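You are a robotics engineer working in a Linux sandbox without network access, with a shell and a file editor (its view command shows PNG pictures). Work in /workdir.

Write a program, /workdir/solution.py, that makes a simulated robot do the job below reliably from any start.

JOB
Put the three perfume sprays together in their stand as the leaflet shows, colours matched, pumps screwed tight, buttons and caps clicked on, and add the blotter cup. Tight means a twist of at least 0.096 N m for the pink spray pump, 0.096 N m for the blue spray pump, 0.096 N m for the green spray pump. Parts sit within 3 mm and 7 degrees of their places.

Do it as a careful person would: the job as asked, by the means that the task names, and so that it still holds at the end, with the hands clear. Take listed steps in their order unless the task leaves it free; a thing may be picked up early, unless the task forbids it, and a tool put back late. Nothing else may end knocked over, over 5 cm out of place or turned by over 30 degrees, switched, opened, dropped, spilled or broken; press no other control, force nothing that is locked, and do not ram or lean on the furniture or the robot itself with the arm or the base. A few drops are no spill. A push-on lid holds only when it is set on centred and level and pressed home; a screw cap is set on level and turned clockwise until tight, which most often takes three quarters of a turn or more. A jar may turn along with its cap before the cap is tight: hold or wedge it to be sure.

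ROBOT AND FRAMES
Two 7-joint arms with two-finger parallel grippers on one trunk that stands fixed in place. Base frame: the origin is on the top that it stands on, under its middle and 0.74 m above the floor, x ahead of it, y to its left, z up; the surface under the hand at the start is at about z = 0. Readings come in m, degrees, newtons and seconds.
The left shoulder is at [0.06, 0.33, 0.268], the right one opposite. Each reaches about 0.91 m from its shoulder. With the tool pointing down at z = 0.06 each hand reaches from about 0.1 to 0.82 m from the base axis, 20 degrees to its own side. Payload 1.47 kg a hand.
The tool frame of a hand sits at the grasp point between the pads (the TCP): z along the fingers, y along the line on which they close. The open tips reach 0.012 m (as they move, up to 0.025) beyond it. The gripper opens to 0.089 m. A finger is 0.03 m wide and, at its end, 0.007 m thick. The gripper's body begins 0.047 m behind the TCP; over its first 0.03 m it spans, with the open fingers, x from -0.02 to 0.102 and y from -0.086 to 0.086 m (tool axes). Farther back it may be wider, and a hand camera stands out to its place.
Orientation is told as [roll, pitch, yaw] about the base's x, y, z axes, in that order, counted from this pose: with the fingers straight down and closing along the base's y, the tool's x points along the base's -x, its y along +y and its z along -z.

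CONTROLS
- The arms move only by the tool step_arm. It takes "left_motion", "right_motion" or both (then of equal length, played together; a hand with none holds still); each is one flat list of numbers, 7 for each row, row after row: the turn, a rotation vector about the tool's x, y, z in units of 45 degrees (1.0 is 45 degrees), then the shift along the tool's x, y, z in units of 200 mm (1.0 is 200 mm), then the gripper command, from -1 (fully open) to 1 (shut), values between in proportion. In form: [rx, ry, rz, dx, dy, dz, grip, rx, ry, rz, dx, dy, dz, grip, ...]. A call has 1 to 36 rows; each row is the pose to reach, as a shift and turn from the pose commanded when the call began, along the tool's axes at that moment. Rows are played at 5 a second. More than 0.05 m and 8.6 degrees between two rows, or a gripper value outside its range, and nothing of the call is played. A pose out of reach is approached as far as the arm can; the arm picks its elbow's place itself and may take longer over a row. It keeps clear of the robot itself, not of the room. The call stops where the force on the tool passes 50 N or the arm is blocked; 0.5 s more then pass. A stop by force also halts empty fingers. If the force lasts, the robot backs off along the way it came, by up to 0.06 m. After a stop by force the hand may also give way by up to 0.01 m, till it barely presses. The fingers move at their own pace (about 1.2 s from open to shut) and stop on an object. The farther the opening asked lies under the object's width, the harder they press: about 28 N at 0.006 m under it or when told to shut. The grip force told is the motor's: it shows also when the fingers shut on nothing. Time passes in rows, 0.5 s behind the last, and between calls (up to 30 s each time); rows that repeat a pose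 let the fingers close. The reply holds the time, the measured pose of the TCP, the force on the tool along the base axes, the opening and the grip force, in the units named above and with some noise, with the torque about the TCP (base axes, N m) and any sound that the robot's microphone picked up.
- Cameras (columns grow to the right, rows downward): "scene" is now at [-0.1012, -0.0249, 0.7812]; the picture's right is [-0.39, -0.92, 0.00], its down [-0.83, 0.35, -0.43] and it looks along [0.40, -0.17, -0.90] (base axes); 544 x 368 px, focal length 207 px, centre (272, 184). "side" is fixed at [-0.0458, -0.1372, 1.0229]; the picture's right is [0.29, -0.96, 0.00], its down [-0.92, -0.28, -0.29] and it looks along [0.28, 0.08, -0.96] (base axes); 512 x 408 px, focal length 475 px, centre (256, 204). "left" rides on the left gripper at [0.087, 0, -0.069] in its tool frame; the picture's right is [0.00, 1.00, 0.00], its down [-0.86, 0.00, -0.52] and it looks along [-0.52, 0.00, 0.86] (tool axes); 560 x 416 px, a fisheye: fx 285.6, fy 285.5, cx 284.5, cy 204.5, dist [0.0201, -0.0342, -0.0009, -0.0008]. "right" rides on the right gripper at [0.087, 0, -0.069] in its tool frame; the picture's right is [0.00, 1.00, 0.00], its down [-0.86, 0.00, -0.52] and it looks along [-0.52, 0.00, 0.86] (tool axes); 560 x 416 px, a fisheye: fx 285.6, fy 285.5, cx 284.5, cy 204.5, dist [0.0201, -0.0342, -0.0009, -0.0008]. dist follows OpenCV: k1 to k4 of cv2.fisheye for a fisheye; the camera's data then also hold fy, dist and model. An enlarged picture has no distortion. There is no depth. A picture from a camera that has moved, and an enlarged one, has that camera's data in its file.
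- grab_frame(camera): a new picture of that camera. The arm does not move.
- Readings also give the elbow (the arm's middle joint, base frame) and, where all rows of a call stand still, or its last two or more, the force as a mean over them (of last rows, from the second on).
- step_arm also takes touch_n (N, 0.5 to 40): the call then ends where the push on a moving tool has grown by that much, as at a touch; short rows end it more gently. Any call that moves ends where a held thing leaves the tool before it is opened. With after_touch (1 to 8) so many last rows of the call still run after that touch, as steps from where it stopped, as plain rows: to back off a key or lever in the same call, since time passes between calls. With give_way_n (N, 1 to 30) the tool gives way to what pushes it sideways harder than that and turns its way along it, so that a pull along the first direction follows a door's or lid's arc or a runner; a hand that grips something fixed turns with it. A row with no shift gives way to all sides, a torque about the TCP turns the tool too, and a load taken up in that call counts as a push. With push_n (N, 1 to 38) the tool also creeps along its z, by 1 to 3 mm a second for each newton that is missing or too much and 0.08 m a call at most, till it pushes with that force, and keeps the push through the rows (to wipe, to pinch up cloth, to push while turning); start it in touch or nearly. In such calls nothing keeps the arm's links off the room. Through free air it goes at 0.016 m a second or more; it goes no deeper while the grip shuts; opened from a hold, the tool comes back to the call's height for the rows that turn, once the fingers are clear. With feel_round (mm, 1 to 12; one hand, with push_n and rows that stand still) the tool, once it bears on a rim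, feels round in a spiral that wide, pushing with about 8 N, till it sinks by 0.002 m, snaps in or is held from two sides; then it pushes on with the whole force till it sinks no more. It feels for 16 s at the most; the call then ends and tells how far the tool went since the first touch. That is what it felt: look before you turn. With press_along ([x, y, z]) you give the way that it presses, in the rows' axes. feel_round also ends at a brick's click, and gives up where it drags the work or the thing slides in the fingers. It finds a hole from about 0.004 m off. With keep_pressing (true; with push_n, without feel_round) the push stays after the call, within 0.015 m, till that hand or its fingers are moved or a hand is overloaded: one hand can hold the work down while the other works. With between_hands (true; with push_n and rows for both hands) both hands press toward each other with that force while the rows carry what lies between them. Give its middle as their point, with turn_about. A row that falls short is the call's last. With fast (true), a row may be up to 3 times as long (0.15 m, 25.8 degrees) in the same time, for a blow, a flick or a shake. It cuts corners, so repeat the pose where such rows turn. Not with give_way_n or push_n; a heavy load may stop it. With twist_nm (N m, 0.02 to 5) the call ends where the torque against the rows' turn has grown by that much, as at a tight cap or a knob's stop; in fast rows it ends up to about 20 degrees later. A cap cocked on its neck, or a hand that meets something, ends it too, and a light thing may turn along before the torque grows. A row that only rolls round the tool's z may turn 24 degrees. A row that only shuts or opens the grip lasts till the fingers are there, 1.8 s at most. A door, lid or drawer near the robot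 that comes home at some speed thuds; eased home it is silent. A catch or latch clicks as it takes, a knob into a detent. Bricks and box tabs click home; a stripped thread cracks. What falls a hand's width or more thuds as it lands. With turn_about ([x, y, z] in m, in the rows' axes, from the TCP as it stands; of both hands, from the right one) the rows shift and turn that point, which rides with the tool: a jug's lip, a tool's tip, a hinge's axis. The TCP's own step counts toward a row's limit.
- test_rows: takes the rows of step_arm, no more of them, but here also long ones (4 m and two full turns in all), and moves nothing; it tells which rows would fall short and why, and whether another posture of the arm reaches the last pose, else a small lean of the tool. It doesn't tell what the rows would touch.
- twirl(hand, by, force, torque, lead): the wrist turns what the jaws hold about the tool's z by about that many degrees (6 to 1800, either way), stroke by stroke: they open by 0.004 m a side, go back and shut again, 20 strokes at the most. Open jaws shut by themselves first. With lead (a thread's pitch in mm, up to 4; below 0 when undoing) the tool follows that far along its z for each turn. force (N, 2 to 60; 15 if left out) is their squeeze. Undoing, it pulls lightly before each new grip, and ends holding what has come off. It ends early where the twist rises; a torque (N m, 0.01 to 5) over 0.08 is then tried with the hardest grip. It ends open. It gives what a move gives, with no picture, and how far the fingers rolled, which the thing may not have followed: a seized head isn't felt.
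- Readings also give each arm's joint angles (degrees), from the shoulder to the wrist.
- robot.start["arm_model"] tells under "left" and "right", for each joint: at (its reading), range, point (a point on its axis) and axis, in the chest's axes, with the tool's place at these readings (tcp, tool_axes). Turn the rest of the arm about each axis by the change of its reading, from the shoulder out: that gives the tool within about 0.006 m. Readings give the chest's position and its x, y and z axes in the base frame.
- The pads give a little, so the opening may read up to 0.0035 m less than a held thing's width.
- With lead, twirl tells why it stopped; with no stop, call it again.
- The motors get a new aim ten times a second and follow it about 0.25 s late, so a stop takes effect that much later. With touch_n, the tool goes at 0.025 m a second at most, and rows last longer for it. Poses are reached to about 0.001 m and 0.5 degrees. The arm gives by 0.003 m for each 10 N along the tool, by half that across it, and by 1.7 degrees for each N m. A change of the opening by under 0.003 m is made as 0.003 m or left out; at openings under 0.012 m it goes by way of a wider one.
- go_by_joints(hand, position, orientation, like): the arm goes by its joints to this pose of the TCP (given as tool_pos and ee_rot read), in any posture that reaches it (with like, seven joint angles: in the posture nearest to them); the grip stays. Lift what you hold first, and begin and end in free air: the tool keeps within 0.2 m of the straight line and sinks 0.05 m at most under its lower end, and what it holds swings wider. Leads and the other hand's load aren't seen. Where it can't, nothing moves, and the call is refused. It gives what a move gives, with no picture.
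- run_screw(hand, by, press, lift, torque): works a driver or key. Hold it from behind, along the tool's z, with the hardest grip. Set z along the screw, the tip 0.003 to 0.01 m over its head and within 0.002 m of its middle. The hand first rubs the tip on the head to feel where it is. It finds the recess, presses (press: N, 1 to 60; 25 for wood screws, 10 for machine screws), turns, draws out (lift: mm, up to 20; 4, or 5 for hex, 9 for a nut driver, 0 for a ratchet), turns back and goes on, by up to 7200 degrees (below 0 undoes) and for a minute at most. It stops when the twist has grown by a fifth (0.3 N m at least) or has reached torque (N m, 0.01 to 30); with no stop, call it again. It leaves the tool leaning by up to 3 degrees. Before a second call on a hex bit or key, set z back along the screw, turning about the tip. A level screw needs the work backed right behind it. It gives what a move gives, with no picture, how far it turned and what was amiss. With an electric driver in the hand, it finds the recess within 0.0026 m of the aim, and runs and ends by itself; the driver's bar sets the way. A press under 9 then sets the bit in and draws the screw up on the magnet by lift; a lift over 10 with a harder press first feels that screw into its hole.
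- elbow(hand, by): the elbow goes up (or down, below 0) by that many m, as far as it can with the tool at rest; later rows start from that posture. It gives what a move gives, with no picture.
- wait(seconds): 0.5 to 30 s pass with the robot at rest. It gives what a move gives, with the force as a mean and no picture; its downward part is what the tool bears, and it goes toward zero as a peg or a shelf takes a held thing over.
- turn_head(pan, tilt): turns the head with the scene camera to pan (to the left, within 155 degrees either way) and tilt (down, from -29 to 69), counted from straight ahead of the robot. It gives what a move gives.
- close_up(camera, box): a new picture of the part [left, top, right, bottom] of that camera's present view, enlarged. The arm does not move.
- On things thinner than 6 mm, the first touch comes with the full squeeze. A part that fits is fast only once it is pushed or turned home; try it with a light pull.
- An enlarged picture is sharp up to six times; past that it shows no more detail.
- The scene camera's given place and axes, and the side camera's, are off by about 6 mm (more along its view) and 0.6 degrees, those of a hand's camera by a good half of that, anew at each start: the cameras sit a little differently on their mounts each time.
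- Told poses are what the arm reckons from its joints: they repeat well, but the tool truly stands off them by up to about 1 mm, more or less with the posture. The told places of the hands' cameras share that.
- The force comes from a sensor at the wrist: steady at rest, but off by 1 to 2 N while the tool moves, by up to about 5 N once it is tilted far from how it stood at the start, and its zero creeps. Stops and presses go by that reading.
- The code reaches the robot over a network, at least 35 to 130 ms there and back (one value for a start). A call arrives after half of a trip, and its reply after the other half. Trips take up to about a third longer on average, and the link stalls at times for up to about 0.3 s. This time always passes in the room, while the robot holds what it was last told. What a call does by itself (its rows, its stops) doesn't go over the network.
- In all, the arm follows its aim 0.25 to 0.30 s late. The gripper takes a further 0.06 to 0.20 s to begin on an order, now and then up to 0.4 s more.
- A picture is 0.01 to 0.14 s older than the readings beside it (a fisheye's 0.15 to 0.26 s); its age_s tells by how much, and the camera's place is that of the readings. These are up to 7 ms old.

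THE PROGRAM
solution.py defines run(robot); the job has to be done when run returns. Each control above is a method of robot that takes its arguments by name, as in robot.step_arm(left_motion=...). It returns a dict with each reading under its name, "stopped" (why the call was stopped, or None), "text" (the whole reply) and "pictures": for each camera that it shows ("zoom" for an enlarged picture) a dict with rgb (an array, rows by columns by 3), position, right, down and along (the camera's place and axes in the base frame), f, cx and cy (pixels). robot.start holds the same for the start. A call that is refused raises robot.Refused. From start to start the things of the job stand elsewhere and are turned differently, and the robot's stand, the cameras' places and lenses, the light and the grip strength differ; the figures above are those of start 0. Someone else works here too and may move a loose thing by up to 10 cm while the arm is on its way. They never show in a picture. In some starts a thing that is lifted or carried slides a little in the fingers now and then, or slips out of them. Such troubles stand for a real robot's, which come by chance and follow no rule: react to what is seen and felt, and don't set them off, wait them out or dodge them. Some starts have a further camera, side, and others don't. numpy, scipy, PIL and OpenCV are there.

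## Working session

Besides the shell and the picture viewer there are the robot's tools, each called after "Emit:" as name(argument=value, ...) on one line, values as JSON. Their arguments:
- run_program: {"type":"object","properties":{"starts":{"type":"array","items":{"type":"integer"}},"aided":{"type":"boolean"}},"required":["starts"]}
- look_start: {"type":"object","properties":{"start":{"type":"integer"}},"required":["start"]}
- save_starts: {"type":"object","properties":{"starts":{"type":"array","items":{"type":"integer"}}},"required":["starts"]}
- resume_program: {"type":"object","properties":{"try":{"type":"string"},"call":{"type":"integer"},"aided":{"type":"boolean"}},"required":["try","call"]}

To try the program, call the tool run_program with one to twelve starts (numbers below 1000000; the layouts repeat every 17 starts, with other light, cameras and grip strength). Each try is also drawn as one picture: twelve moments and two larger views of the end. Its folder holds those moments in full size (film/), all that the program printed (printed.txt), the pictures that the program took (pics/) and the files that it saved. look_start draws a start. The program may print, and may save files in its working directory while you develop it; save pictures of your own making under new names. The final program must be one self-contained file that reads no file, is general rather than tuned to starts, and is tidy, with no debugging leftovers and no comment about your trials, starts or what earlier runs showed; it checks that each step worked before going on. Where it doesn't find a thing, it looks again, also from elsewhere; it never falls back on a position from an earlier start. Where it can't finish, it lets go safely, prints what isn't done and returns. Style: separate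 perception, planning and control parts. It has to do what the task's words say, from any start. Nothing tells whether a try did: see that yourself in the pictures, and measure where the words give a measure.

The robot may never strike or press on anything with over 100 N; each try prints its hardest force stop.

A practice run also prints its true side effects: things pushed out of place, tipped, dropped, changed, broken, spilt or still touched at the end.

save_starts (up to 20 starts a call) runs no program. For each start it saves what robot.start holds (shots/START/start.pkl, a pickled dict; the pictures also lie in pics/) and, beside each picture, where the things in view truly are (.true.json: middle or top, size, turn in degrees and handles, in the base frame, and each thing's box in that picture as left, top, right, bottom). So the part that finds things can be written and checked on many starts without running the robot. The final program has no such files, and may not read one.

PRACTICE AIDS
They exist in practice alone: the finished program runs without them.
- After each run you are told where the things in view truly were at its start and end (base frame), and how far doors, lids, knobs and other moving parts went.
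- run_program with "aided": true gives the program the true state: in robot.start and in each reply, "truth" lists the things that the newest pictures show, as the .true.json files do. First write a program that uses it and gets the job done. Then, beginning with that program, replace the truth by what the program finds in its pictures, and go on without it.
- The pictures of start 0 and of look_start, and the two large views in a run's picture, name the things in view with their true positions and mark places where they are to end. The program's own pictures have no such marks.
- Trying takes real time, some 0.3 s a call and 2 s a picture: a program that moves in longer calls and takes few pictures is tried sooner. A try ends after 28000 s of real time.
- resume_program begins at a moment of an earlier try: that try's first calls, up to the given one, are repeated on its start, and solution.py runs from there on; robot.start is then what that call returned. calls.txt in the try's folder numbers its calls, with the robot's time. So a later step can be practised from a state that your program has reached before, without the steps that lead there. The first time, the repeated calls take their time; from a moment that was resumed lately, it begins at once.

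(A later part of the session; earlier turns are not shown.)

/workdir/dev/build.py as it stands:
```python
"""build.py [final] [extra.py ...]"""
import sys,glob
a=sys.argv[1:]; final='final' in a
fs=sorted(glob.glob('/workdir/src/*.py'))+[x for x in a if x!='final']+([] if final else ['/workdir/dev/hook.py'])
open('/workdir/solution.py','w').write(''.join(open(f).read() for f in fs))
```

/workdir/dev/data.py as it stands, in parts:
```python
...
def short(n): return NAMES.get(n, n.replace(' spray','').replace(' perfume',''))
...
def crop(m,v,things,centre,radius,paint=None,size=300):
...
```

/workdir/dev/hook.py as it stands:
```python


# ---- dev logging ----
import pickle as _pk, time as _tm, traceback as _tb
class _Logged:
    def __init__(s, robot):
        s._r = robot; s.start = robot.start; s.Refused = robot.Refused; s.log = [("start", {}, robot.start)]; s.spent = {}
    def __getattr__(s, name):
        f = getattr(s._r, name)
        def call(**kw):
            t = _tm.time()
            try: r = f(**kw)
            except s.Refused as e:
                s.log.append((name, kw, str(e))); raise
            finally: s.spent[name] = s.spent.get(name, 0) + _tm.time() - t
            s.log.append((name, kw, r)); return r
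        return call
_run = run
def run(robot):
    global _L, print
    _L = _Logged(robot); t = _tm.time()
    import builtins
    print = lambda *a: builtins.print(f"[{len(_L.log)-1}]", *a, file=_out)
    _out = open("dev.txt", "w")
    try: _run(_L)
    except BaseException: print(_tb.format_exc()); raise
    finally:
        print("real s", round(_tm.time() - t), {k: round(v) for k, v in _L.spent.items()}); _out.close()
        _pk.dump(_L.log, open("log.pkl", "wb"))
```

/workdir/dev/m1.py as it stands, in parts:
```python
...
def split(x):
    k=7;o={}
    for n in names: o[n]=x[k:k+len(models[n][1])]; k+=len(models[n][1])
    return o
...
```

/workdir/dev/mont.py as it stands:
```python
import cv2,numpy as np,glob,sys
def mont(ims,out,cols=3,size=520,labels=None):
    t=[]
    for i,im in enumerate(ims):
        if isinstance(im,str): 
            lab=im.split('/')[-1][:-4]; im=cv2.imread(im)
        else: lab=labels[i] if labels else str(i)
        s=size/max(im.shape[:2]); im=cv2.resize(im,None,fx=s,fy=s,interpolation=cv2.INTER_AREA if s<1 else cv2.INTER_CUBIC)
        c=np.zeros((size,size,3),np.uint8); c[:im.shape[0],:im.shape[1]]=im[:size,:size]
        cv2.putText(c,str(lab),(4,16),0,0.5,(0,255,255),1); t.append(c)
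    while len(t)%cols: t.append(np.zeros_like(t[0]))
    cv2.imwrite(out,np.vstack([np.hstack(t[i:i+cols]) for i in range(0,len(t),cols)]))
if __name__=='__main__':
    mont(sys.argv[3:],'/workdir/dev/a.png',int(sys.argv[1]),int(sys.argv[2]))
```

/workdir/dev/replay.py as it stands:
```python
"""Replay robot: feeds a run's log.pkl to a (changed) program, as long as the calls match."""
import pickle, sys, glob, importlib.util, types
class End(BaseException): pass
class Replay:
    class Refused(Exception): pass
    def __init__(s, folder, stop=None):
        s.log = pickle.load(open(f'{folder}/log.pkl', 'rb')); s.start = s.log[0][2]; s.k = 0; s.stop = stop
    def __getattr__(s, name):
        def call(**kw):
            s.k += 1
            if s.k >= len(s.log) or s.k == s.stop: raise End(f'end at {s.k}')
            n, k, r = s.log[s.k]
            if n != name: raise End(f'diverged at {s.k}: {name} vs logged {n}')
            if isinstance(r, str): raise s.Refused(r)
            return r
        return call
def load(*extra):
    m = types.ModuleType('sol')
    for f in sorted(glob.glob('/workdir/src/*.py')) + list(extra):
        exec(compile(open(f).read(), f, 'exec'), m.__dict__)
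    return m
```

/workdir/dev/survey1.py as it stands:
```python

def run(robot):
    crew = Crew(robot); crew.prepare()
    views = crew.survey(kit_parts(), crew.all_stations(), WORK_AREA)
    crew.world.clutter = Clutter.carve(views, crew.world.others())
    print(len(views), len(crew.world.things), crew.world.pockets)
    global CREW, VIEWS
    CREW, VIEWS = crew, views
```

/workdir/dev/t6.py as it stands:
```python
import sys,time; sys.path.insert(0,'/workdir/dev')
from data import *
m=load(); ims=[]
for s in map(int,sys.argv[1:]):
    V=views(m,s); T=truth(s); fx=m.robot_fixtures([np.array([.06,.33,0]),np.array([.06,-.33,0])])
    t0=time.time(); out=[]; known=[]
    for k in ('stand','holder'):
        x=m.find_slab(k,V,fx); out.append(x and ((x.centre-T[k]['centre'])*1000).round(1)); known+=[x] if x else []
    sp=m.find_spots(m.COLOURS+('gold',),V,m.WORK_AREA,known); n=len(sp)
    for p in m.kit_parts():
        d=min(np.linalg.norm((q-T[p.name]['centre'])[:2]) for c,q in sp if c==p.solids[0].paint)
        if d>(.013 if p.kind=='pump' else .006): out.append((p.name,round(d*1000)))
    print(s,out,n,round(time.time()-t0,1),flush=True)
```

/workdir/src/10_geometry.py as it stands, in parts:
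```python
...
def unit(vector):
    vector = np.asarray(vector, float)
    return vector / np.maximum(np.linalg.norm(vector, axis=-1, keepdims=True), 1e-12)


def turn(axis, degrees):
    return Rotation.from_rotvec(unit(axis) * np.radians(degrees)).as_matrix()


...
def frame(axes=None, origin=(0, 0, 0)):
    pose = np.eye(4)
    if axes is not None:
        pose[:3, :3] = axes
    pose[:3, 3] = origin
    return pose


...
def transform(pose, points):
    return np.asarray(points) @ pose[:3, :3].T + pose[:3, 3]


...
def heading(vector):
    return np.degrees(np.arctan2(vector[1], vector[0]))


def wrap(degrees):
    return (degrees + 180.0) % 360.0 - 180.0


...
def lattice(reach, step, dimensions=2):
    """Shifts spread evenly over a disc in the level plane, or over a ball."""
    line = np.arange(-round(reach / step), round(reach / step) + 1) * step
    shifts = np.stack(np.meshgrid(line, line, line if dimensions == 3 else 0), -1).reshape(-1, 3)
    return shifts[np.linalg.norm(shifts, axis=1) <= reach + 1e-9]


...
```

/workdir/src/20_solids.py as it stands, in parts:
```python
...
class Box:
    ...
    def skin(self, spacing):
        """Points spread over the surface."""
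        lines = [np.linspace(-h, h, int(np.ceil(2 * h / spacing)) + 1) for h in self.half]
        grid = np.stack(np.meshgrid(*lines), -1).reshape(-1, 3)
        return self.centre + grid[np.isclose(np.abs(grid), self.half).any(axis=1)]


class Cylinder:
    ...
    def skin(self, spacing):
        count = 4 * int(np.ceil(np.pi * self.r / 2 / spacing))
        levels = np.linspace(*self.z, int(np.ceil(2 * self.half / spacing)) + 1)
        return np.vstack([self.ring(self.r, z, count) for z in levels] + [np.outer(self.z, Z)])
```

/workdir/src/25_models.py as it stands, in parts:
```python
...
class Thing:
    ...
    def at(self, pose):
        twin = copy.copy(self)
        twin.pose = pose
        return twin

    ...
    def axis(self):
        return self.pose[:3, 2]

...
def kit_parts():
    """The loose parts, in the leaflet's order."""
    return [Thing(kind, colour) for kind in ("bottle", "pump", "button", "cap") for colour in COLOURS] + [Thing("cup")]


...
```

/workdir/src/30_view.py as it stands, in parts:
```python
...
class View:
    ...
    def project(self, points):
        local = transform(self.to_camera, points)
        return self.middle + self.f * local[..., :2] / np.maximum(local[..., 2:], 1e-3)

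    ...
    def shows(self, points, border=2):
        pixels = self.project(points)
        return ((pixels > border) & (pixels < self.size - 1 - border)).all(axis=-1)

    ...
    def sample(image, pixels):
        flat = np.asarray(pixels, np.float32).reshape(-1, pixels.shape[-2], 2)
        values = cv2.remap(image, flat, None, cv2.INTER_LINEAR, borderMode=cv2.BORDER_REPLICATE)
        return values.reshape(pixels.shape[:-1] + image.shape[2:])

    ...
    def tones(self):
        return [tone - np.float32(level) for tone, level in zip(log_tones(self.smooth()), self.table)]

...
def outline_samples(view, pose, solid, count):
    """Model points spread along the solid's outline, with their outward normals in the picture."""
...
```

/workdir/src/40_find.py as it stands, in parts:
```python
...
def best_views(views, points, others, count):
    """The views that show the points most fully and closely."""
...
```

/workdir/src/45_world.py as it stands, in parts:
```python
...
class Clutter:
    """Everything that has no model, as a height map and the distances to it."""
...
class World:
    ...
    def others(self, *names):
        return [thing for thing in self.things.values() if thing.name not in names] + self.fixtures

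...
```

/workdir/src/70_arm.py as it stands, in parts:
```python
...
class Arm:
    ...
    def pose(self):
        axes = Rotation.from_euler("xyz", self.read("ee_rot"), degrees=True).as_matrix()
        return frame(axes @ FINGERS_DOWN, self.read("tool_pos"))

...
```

```bash
cd /workdir && sed -i "s/((x.centre-T\[k\]\['centre'\])\*1000).round(1))/((x.centre-T.get(k,{'centre':0})['centre'])*1000).round(1))/" dev/t6.py; export OMP_NUM_THREADS=1; (python3 dev/t6.py 18 19 20 21 22 > /tmp/a.txt 2>&1 &  python3 dev/t6.py 23 24 25 33 > /tmp/b.txt 2>&1; wait); cat /tmp/a.txt /tmp/b.txt; python3 dev/build.py dev/survey1.py
```

```text
18 [array([-0.3,  0.8, -0.3]), array([ 319.2, -339.5,   25. ]), ('cup', 11)] 22 4.5
19 [array([-1.4, -0.3,  0. ]), array([-1.6,  0.4,  0.5])] 23 4.6
20 [array([-0.8,  0.5, -0.1]), array([-0.7,  0.5, -0.7])] 28 4.9
21 [array([-0.3,  0.5,  0.1]), array([-0.5,  0.4,  0.4]), ('cup', 9)] 27 4.0
22 [array([-0.2, -0.6, -0. ]), array([-0.5, -0.7,  0.4])] 27 3.8
23 [array([ 0.1,  0.9, -0.2]), array([-0.4,  0.6, -0.6]), ('cup', 6)] 24 4.8
24 [array([-1.5,  1.1, -0.3]), array([-1.6,  1.5,  0.1])] 24 4.8
25 [array([ 0.1,  0. , -0.2]), array([-0.5, -1. , -0.2])] 35 4.3
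33 [array([-1.7,  0.9,  0.1]), array([ 318.3, -188.6,   24.8])] 29 4.6
```

Emit:
run_program(starts=[29,33,25,22], aided=true)

```text
start 29: the program ran to its end; ended at 157 s after 219 calls; force stops 0; side effects: none; picture: runs/018_start29/film.png
truly, at the start (base frame, m): marble perfume stand middle [0.36, -0.027, 0.014], turned -85.0 degrees; pink perfume bottle middle [0.359, 0.285, 0.031], turned -65.0 degrees; blue perfume bottle middle [0.222, 0.085, 0.031], turned -77.0 degrees; green perfume bottle middle [0.171, 0.264, 0.031], turned 129.0 degrees; blotter cup middle [0.127, -0.062, 0.042], turned 53.0 degrees; pink spray pump middle [0.28, -0.254, 0.02], turned 107.0 degrees; pink spray button middle [0.181, -0.299, 0.007], turned 167.0 degrees; pink spray cap middle [0.133, 0.129, 0.014], turned 42.0 degrees; blue spray pump middle [0.473, -0.198, 0.012], turned -169.0 degrees; blue spray button middle [0.236, -0.09, 0.007], turned -131.0 degrees; blue spray cap middle [0.342, 0.165, 0.014], turned -138.0 degrees; green spray pump middle [0.234, -0.192, 0.02], turned 4.0 degrees; green spray button middle [0.28, -0.089, 0.007], turned -42.0 degrees; green spray cap middle [0.111, 0.032, 0.014], turned 118.0 degrees; perfume spray leaflet middle [0.586, 0.027, 0.133], turned -85.0 degrees; pump holder middle [0.309, -0.214, 0.025], turned -87.0 degrees
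truly, at the end (base frame, m): marble perfume stand middle [0.36, -0.027, 0.014], turned -85.0 degrees; pink perfume bottle middle [0.359, 0.285, 0.031], turned -65.0 degrees; blue perfume bottle middle [0.222, 0.085, 0.031], turned -77.0 degrees; green perfume bottle middle [0.171, 0.264, 0.031], turned 129.0 degrees; blotter cup middle [0.127, -0.062, 0.042], turned 53.0 degrees; pink spray pump middle [0.28, -0.254, 0.02], turned 107.0 degrees; pink spray button middle [0.181, -0.299, 0.007], turned 167.0 degrees; pink spray cap middle [0.133, 0.129, 0.014], turned 42.0 degrees; blue spray pump middle [0.473, -0.198, 0.012], turned -169.0 degrees; blue spray button middle [0.236, -0.09, 0.007], turned -131.0 degrees; blue spray cap middle [0.342, 0.165, 0.014], turned -138.0 degrees; green spray pump middle [0.234, -0.192, 0.02], turned 4.0 degrees; green spray button middle [0.28, -0.089, 0.007], turned -42.0 degrees; green spray cap middle [0.111, 0.032, 0.014], turned 118.0 degrees; stepped side middle [0.215, 0.675, 0.083], turned -90.0 degrees; tester stand sign middle [0.215, 0.63, 0.039], turned -180.0 degrees

start 33: the program ran to its end; ended at 153 s after 234 calls; force stops 0; side effects: none; picture: runs/018_start33/film.png
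truly, at the start (base frame, m): marble perfume stand middle [0.318, 0.002, 0.014], turned -88.0 degrees; pink perfume bottle middle [0.172, 0.192, 0.031], turned -6.0 degrees; blue perfume bottle middle [0.44, 0.153, 0.031], turned -173.0 degrees; green perfume bottle middle [0.426, 0.101, 0.031], turned -42.0 degrees; blotter cup middle [0.303, -0.292, 0.042], turned 160.0 degrees; pink spray pump middle [0.325, -0.36, 0.012], turned 73.0 degrees; pink spray button middle [0.09, -0.168, 0.007], turned -151.0 degrees; pink spray cap middle [0.123, 0.021, 0.014], turned -142.0 degrees; blue spray pump middle [0.219, -0.08, 0.012], turned -6.0 degrees; blue spray button middle [0.191, 0.115, 0.007], turned -136.0 degrees; blue spray cap middle [0.205, 0.374, 0.014], turned 172.0 degrees; green spray pump middle [0.155, -0.157, 0.012], turned -80.0 degrees; green spray button middle [0.25, -0.282, 0.007], turned 109.0 degrees; green spray cap middle [0.394, 0.244, 0.014], turned -73.0 degrees; powder brush middle [0.445, -0.417, 0.034], turned -90.0 degrees; orange eyeshadow pan middle [0.372, -0.384, 0.008], turned -90.0 degrees
truly, at the end (base frame, m): marble perfume stand middle [0.318, 0.002, 0.014], turned -88.0 degrees; pink perfume bottle middle [0.172, 0.192, 0.031], turned -6.0 degrees; blue perfume bottle middle [0.44, 0.153, 0.031], turned -173.0 degrees; green perfume bottle middle [0.426, 0.101, 0.031], turned -42.0 degrees; blotter cup middle [0.303, -0.292, 0.042], turned 160.0 degrees; pink spray pump middle [0.325, -0.36, 0.012], turned 73.0 degrees; pink spray button middle [0.09, -0.168, 0.007], turned -151.0 degrees; pink spray cap middle [0.123, 0.021, 0.014], turned -142.0 degrees; blue spray pump middle [0.219, -0.08, 0.012], turned -6.0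 degrees; blue spray button middle [0.191, 0.115, 0.007], turned -136.0 degrees; blue spray cap middle [0.205, 0.374, 0.014], turned 172.0 degrees; green spray pump middle [0.155, -0.157, 0.012], turned -80.0 degrees; green spray button middle [0.25, -0.282, 0.007], turned 109.0 degrees; green spray cap middle [0.394, 0.244, 0.014], turned -73.0 degrees; stepped side middle [0.215, 0.725, 0.083], turned -90.0 degrees; tester stand sign middle [0.215, 0.68, 0.039], turned -180.0 degrees

start 25: the program ran to its end; ended at 170 s after 267 calls; force stops 0; side effects: none; picture: runs/018_start25/film.png
truly, at the start (base frame, m): marble perfume stand middle [0.325, 0.405, 0.014], turned -90.0 degrees; pink perfume bottle middle [0.269, 0.572, 0.031], turned -6.0 degrees; blue perfume bottle middle [0.343, 0.689, 0.031], turned 177.0 degrees; green perfume bottle middle [0.463, 0.629, 0.031], turned -101.0 degrees; blotter cup middle [0.442, 0.293, 0.042], turned 68.0 degrees; pink spray pump middle [0.392, 0.456, 0.012], turned 36.0 degrees; pink spray button middle [0.089, 0.544, 0.007], turned 114.0 degrees; pink spray cap middle [0.446, 0.37, 0.014], turned -128.0 degrees; blue spray pump middle [0.128, 0.059, 0.012], turned 132.0 degrees; blue spray button middle [0.132, 0.22, 0.007], turned 139.0 degrees; blue spray cap middle [0.185, 0.495, 0.014], turned -119.0 degrees; green spray pump middle [0.248, 0.296, 0.012], turned -34.0 degrees; green spray button middle [0.178, 0.597, 0.007], turned 122.0 degrees; green spray cap middle [0.243, 0.43, 0.014], turned -131.0 degrees; powder brush middle [0.445, -0.017, 0.034], turned -90.0 degrees; orange eyeshadow pan middle [0.372, 0.016, 0.008], turned -90.0 degrees
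truly, at the end (base frame, m): marble perfume stand middle [0.325, 0.405, 0.014], turned -90.0 degrees; pink perfume bottle middle [0.269, 0.572, 0.031], turned -6.0 degrees; blue perfume bottle middle [0.343, 0.689, 0.031], turned 177.0 degrees; green perfume bottle middle [0.463, 0.629, 0.031], turned -101.0 degrees; blotter cup middle [0.442, 0.293, 0.042], turned 68.0 degrees; pink spray pump middle [0.392, 0.456, 0.012], turned 36.0 degrees; pink spray button middle [0.089, 0.544, 0.007], turned 114.0 degrees; pink spray cap middle [0.446, 0.37, 0.014], turned -128.0 degrees; blue spray pump middle [0.128, 0.059, 0.012], turned 132.0 degrees; blue spray button middle [0.132, 0.22, 0.007], turned 139.0 degrees; blue spray cap middle [0.185, 0.495, 0.014], turned -119.0 degrees; green spray pump middle [0.248, 0.296, 0.012], turned -34.0 degrees; green spray button middle [0.178, 0.597, 0.007], turned 122.0 degrees; green spray cap middle [0.243, 0.43, 0.014], turned -131.0 degrees; brown eyeshadow pan middle [0.24, -0.05, 0.008], turned -90.0 degrees; blue eyeshadow pan middle [0.149, 0.017, 0.008], turned -67.0 degrees

start 22: the program ran to its end; ended at 171 s after 235 calls; force stops 0; side effects: none; picture: runs/018_start22/film.png
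truly, at the start (base frame, m): marble perfume stand middle [0.318, 0.014, 0.014], turned -85.0 degrees; pink perfume bottle middle [0.21, 0.151, 0.031], turned 45.0 degrees; blue perfume bottle middle [0.272, 0.245, 0.031], turned -176.0 degrees; green perfume bottle middle [0.079, 0.068, 0.031], turned 154.0 degrees; blotter cup middle [0.403, -0.268, 0.042], turned -107.0 degrees; pink spray pump middle [0.168, 0.053, 0.012], turned 162.0 degrees; pink spray button middle [0.14, -0.234, 0.007], turned -39.0 degrees; pink spray cap middle [0.449, 0.078, 0.014], turned 166.0 degrees; blue spray pump middle [0.334, -0.325, 0.012], turned -168.0 degrees; blue spray button middle [0.465, -0.009, 0.007], turned -153.0 degrees; blue spray cap middle [0.22, 0.253, 0.014], turned -154.0 degrees; green spray pump middle [0.211, -0.069, 0.012], turned 65.0 degrees; green spray button middle [0.254, 0.366, 0.007], turned 133.0 degrees; green spray cap middle [0.466, 0.299, 0.014], turned -142.0 degrees; pump holder middle [0.32, -0.19, 0.025], turned -90.0 degrees; perfume spray leaflet middle [0.605, -0.042, 0.133], turned -90.0 degrees
truly, at the end (base frame, m): marble perfume stand middle [0.318, 0.014, 0.014], turned -85.0 degrees; pink perfume bottle middle [0.21, 0.151, 0.031], turned 45.0 degrees; blue perfume bottle middle [0.272, 0.245, 0.031], turned -176.0 degrees; green perfume bottle middle [0.079, 0.068, 0.031], turned 154.0 degrees; blotter cup middle [0.403, -0.268, 0.042], turned -107.0 degrees; pink spray pump middle [0.168, 0.053, 0.012], turned 162.0 degrees; pink spray button middle [0.14, -0.234, 0.007], turned -39.0 degrees; pink spray cap middle [0.449, 0.078, 0.014], turned 166.0 degrees; blue spray pump middle [0.334, -0.325, 0.012], turned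 -168.0 degrees; blue spray button middle [0.465, -0.009, 0.007], turned -153.0 degrees; blue spray cap middle [0.22, 0.253, 0.014], turned -154.0 degrees; green spray pump middle [0.211, -0.069, 0.012], turned 65.0 degrees; green spray button middle [0.254, 0.366, 0.007], turned 133.0 degrees; green spray cap middle [0.466, 0.299, 0.014], turned -142.0 degrees; stepped side middle [0.215, 0.725, 0.083], turned -90.0 degrees; tester stand sign middle [0.215, 0.68, 0.039], turned -180.0 degrees
```

```bash
cd /workdir && cat runs/018_*/dev.txt; cat >> dev/data.py <<'E'
def log_truth(log):
    d={}
    for n,k,r in log:
        if isinstance(r,dict) and r.get('truth'):
            for t in r['truth']: d.setdefault(short(t['name']),t)
    return d
def draw_world(m,w,T=None):
    h=w.clutter.heights; im=cv2.applyColorMap((np.sqrt(h/0.3)*255).astype(np.uint8),cv2.COLORMAP_TURBO); im[h==0]=255
    k=2; im=cv2.resize(im,None,fx=k,fy=k,interpolation=cv2.INTER_NEAREST); C=w.clutter.CHART
    for t in w.others():
        for s in t.solids:
            p=(m.transform(t.pose,s.vertices)[:,:2]-C.low)/C.cell*k+.5
            cv2.polylines(im,[cv2.convexHull((p*8).astype(np.int32))],True,{'pink':(200,0,255),'blue':(255,0,0),'green':(0,160,0)}.get(t.colour,(0,0,0)),1,cv2.LINE_AA,3)
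    return np.ascontiguousarray(im.transpose(1,0,2)[::-1,::-1])
E
cat > dev/t7.py <<'E'
import sys,time; sys.path.insert(0,'/workdir/dev')
from data import *
from replay import Replay
for f in sys.argv[1:]:
    m=load('/workdir/dev/survey1.py'); r=Replay(f); T=log_truth(r.log)
    cp=m.choose_parts
    def choose(S,o):
        F=cp(S,o); out=[]
        for p in F:
            a=[x for x,q in S if q is p][0]; rival=max([x for x,q in S if q is not p and (q.name==p.name or np.linalg.norm(q.centre-p.centre)<.02) and (q.name!=p.name or np.linalg.norm(q.centre-p.centre)>.003 or abs(q.axis@p.axis)<.9)]+[0])
            e=(p.centre-T[p.name]['centre'])*1000
            out.append(f"{p.name[:1]}{p.kind} {a:.2f}/{rival:.2f}"+(f" e{e.round(1)}" if np.abs(e).max()>1.5 else '')+(' LYING' if p.kind!='pump' and p.axis[2]<.9 else ''))
        print('; '.join(out)); return F
    m.choose_parts=choose
    t=time.time(); m.run(r); w=m.CREW.world
    print(f,'t',round(time.time()-t),[(k,((w[k].centre-T.get(k,{'centre':0})['centre'])*1000).round(1)) for k in('stand','holder')],m.wrap(m.heading(w['stand'].pose[:,0])-T['stand']['yaw']).round(2))
    cv2.imwrite(f'/tmp/w{f.split("start")[1]}.png',draw_world(m,w))
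    pickle.dump(([(p.kind,p.colour,p.pose) for p in w.things.values()],w.pockets,w.clutter.heights,r.start),open(f'/workdir/dev/world{f.split("start")[1]}.pkl','wb'))
E
export OMP_NUM_THREADS=1; (python3 dev/t7.py runs/018_start29 runs/018_start33 > /tmp/a.txt 2>&1 &  python3 dev/t7.py runs/018_start25 runs/018_start22 > /tmp/b.txt 2>&1; wait); cat /tmp/a.txt /tmp/b.txt; python3 -c "
import cv2,numpy as np
I=[cv2.imread(f'/tmp/w{s}.png') for s in (29,33,25,22)]
cv2.imwrite('/workdir/dev/a.png',np.vstack([np.hstack(I[:2]),np.hstack(I[2:])]))"
```

```text
[235] 144 15 {}
[235] real s 196 {'step_arm': 78, 'test_rows': 7, 'close_up': 92}
[267] 175 15 {}
[267] real s 212 {'step_arm': 82, 'test_rows': 6, 'close_up': 104}
[219] 130 14 {}
[219] real s 180 {'step_arm': 77, 'test_rows': 6, 'close_up': 80}
[234] 147 13 {}
[234] real s 188 {'step_arm': 75, 'test_rows': 6, 'close_up': 87}
gbottle 0.94/0.60; pbottle 0.92/0.17; pbutton 0.87/0.58; ppump 0.85/0.41; bpump 0.77/0.31; gbutton 0.74/0.40; gcap 0.74/0.35; pcap 0.72/0.41; gpump 0.70/0.34; ccup 0.65/0.29; bcap 0.63/0.37; bbutton 0.56/0.38
130 14 {}
runs/018_start29 t 18 [('stand', array([-0.7,  0.5, -0.9])), ('holder', array([-0.1,  0.4,  0.5]))] 179.4
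pbutton 0.95/0.63 e[-0.6  2.  -0.2]; gpump 0.80/0.41 e[-0.7  1.9  1.1]; bpump 0.76/0.24 e[-1.   2.1  2. ]; pcap 0.74/0.34; ppump 0.71/0.35 e[-0.9  3.1  1.1]; gcap 0.71/0.41; gbutton 0.67/0.54 e[-2.1  2.5 -0.6]; pbottle 0.66/0.29; gbottle 0.66/0.23; bcap 0.59/0.54; ccup 0.57/0.25 e[-1.5  2.2 -0.6]
147 13 {}
runs/018_start33 t 19 [('stand', array([-1.5,  0.4,  0. ])), ('holder', array([ 318.9, -187.9,   25.6]))] 179.98
pbutton 0.99/0.71; gbutton 0.95/0.58; ppump 0.93/0.22; pbottle 0.92/0.36; gpump 0.91/0.28; pcap 0.91/0.45; gcap 0.86/0.58; bpump 0.86/0.42; bbutton 0.80/0.56; gbottle 0.76/0.30; bbottle 0.73/0.32; ccup 0.73/0.24; bcap 0.72/0.46
175 15 {}
runs/018_start25 t 22 [('stand', array([-0.2,  0.9, -0. ])), ('holder', array([-0.1,  0.7, -0.1]))] 179.98
gcap 0.94/0.41; ppump 0.87/0.35; bpump 0.84/0.29; gbutton 0.82/0.58; pcap 0.79/0.30; gpump 0.77/0.35; gbottle 0.76/0.30; ccup 0.74/0.31; pbutton 0.62/0.53; bbutton 0.58/0.38; bcap 0.54/0.53; bbottle 0.53/0.23; pbottle 0.52/0.20
144 15 {}
runs/018_start22 t 18 [('stand', array([ 1. , -0.1, -0.3])), ('holder', array([ 1.1,  0.1, -0.2]))] -179.74
```

View /workdir/dev/a.png

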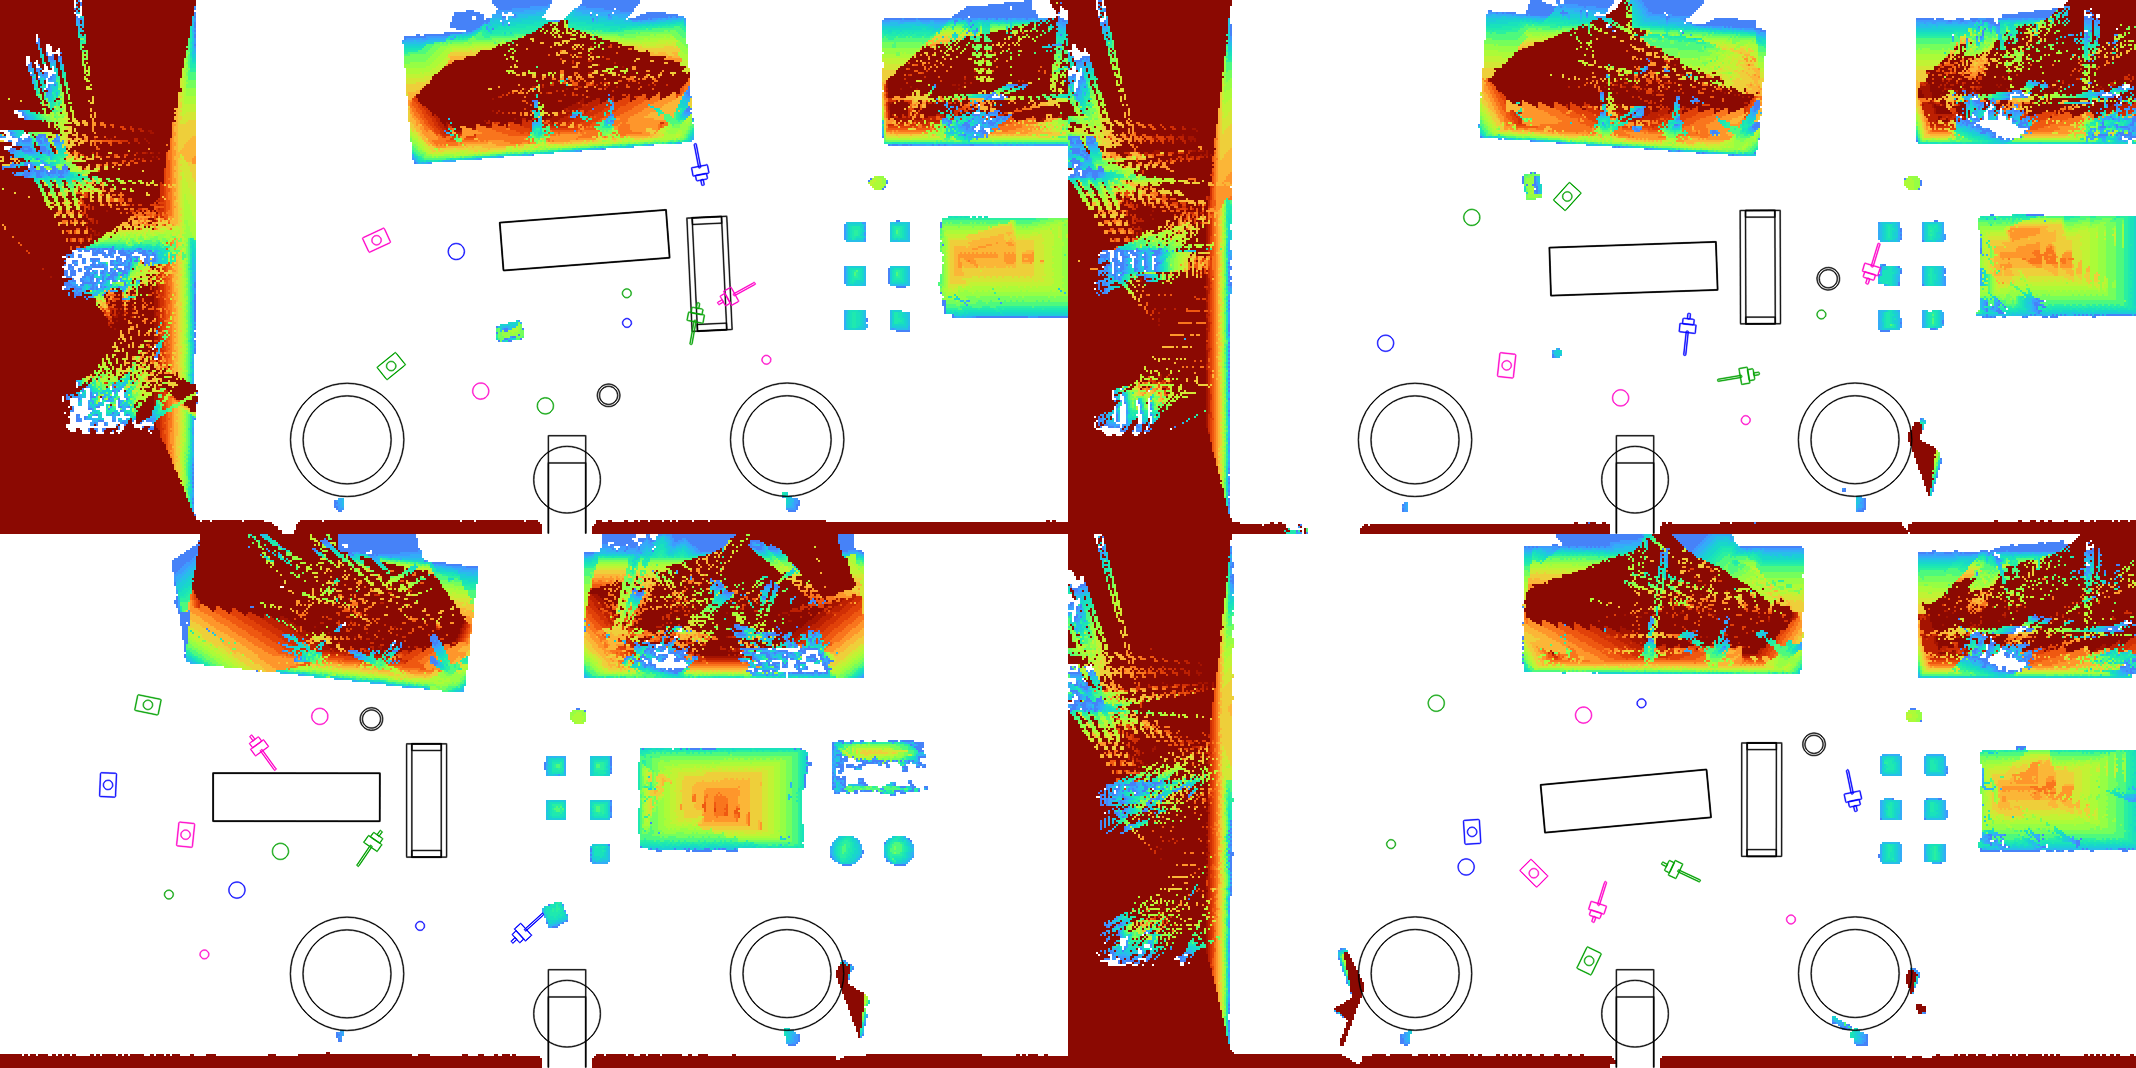

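```bash
cd /workdir && cat > dev/t8.py <<'E'
import sys,time; sys.path.insert(0,'/workdir/dev')
from data import *
from replay import Replay
ims=[]; plots=[]
for f in sys.argv[1:]:
    m=load('/workdir/dev/survey1.py'); r=Replay(f); T=log_truth(r.log); m.Clutter.carve=lambda *a:None
    m.run(r); w=m.CREW.world; V=m.VIEWS[14:]
    P=np.full((400,800,3),255,np.uint8)
    def plot(v,pts,col):
        px=v.project(pts); R,B,L=[v.sample(t,px) for t in v.tones()]
        for a,b,l in zip(R,B,L):
            cv2.circle(P,(int(250+a*130),int(270-b*130)),1,col,-1); cv2.circle(P,(int(560+(b-a)*80),int(120-l*110)),1,col,-1)
    for p in m.kit_parts()[:12]:
        if p.name not in w: continue
        p=w[p.name]
        for v in m.best_views(V,p.centre+m.lattice(.012,.012,3),[],3):
            pts,n=m.outline_samples(v,p.pose,p.solids[0],40); pts=m.transform(p.pose,pts*1.0); c=m.transform(p.pose,p.solids[0].centre)
            plot(v,pts+m.unit(c-pts)*.003,{'pink':(200,0,255),'blue':(255,0,0),'green':(0,160,0)}[p.colour])
    for k,col in (('stand',(150,150,150)),('holder',(0,70,140))):
        p=w[k]
        for v in m.best_views(V,p.centre+m.lattice(.03,.03,3),[],5):
            pts=m.transform(p.pose,p.solids[0].skin(.006)*(.9,.8,1)); plot(v,pts[v.shows(pts)][::3],col)
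    for x in (-1,0,1): cv2.line(P,(250+x*130,0),(250+x*130,400),(0,0,0)); cv2.line(P,(0,270-x*130),(400,270-x*130),(0,0,0)); cv2.line(P,(640+x*80,0),(640+x*80,400),(0,0,0)); cv2.line(P,(420,230+x*110),(800,230+x*110),(0,0,0))
    plots.append(P)
    st=w['stand']; st=st.at(st.pose@m.frame(m.turn(m.Z,180))) if abs(m.wrap(m.heading(st.pose[:,0])-T['stand']['yaw']))>90 else st
    c=m.transform(st.pose,(-.03,-.039,.014))
    near=m.best_views(V,c+m.lattice(.001,.001),w.others(),40); near.sort(key=lambda v:m.unit(v.eye-c)@st.pose[:3,1])
    ims+=[crop(m,near[0],[],c,.06,size=400),crop(m,near[0],[],c,.06,'blue',size=400)]
cv2.imwrite('/workdir/dev/a.png',np.vstack([np.hstack(plots),np.hstack(ims)]))
E
python3 dev/t8.py runs/018_start29 runs/018_start22
```

```text
130 14 {}
144 15 {}
```

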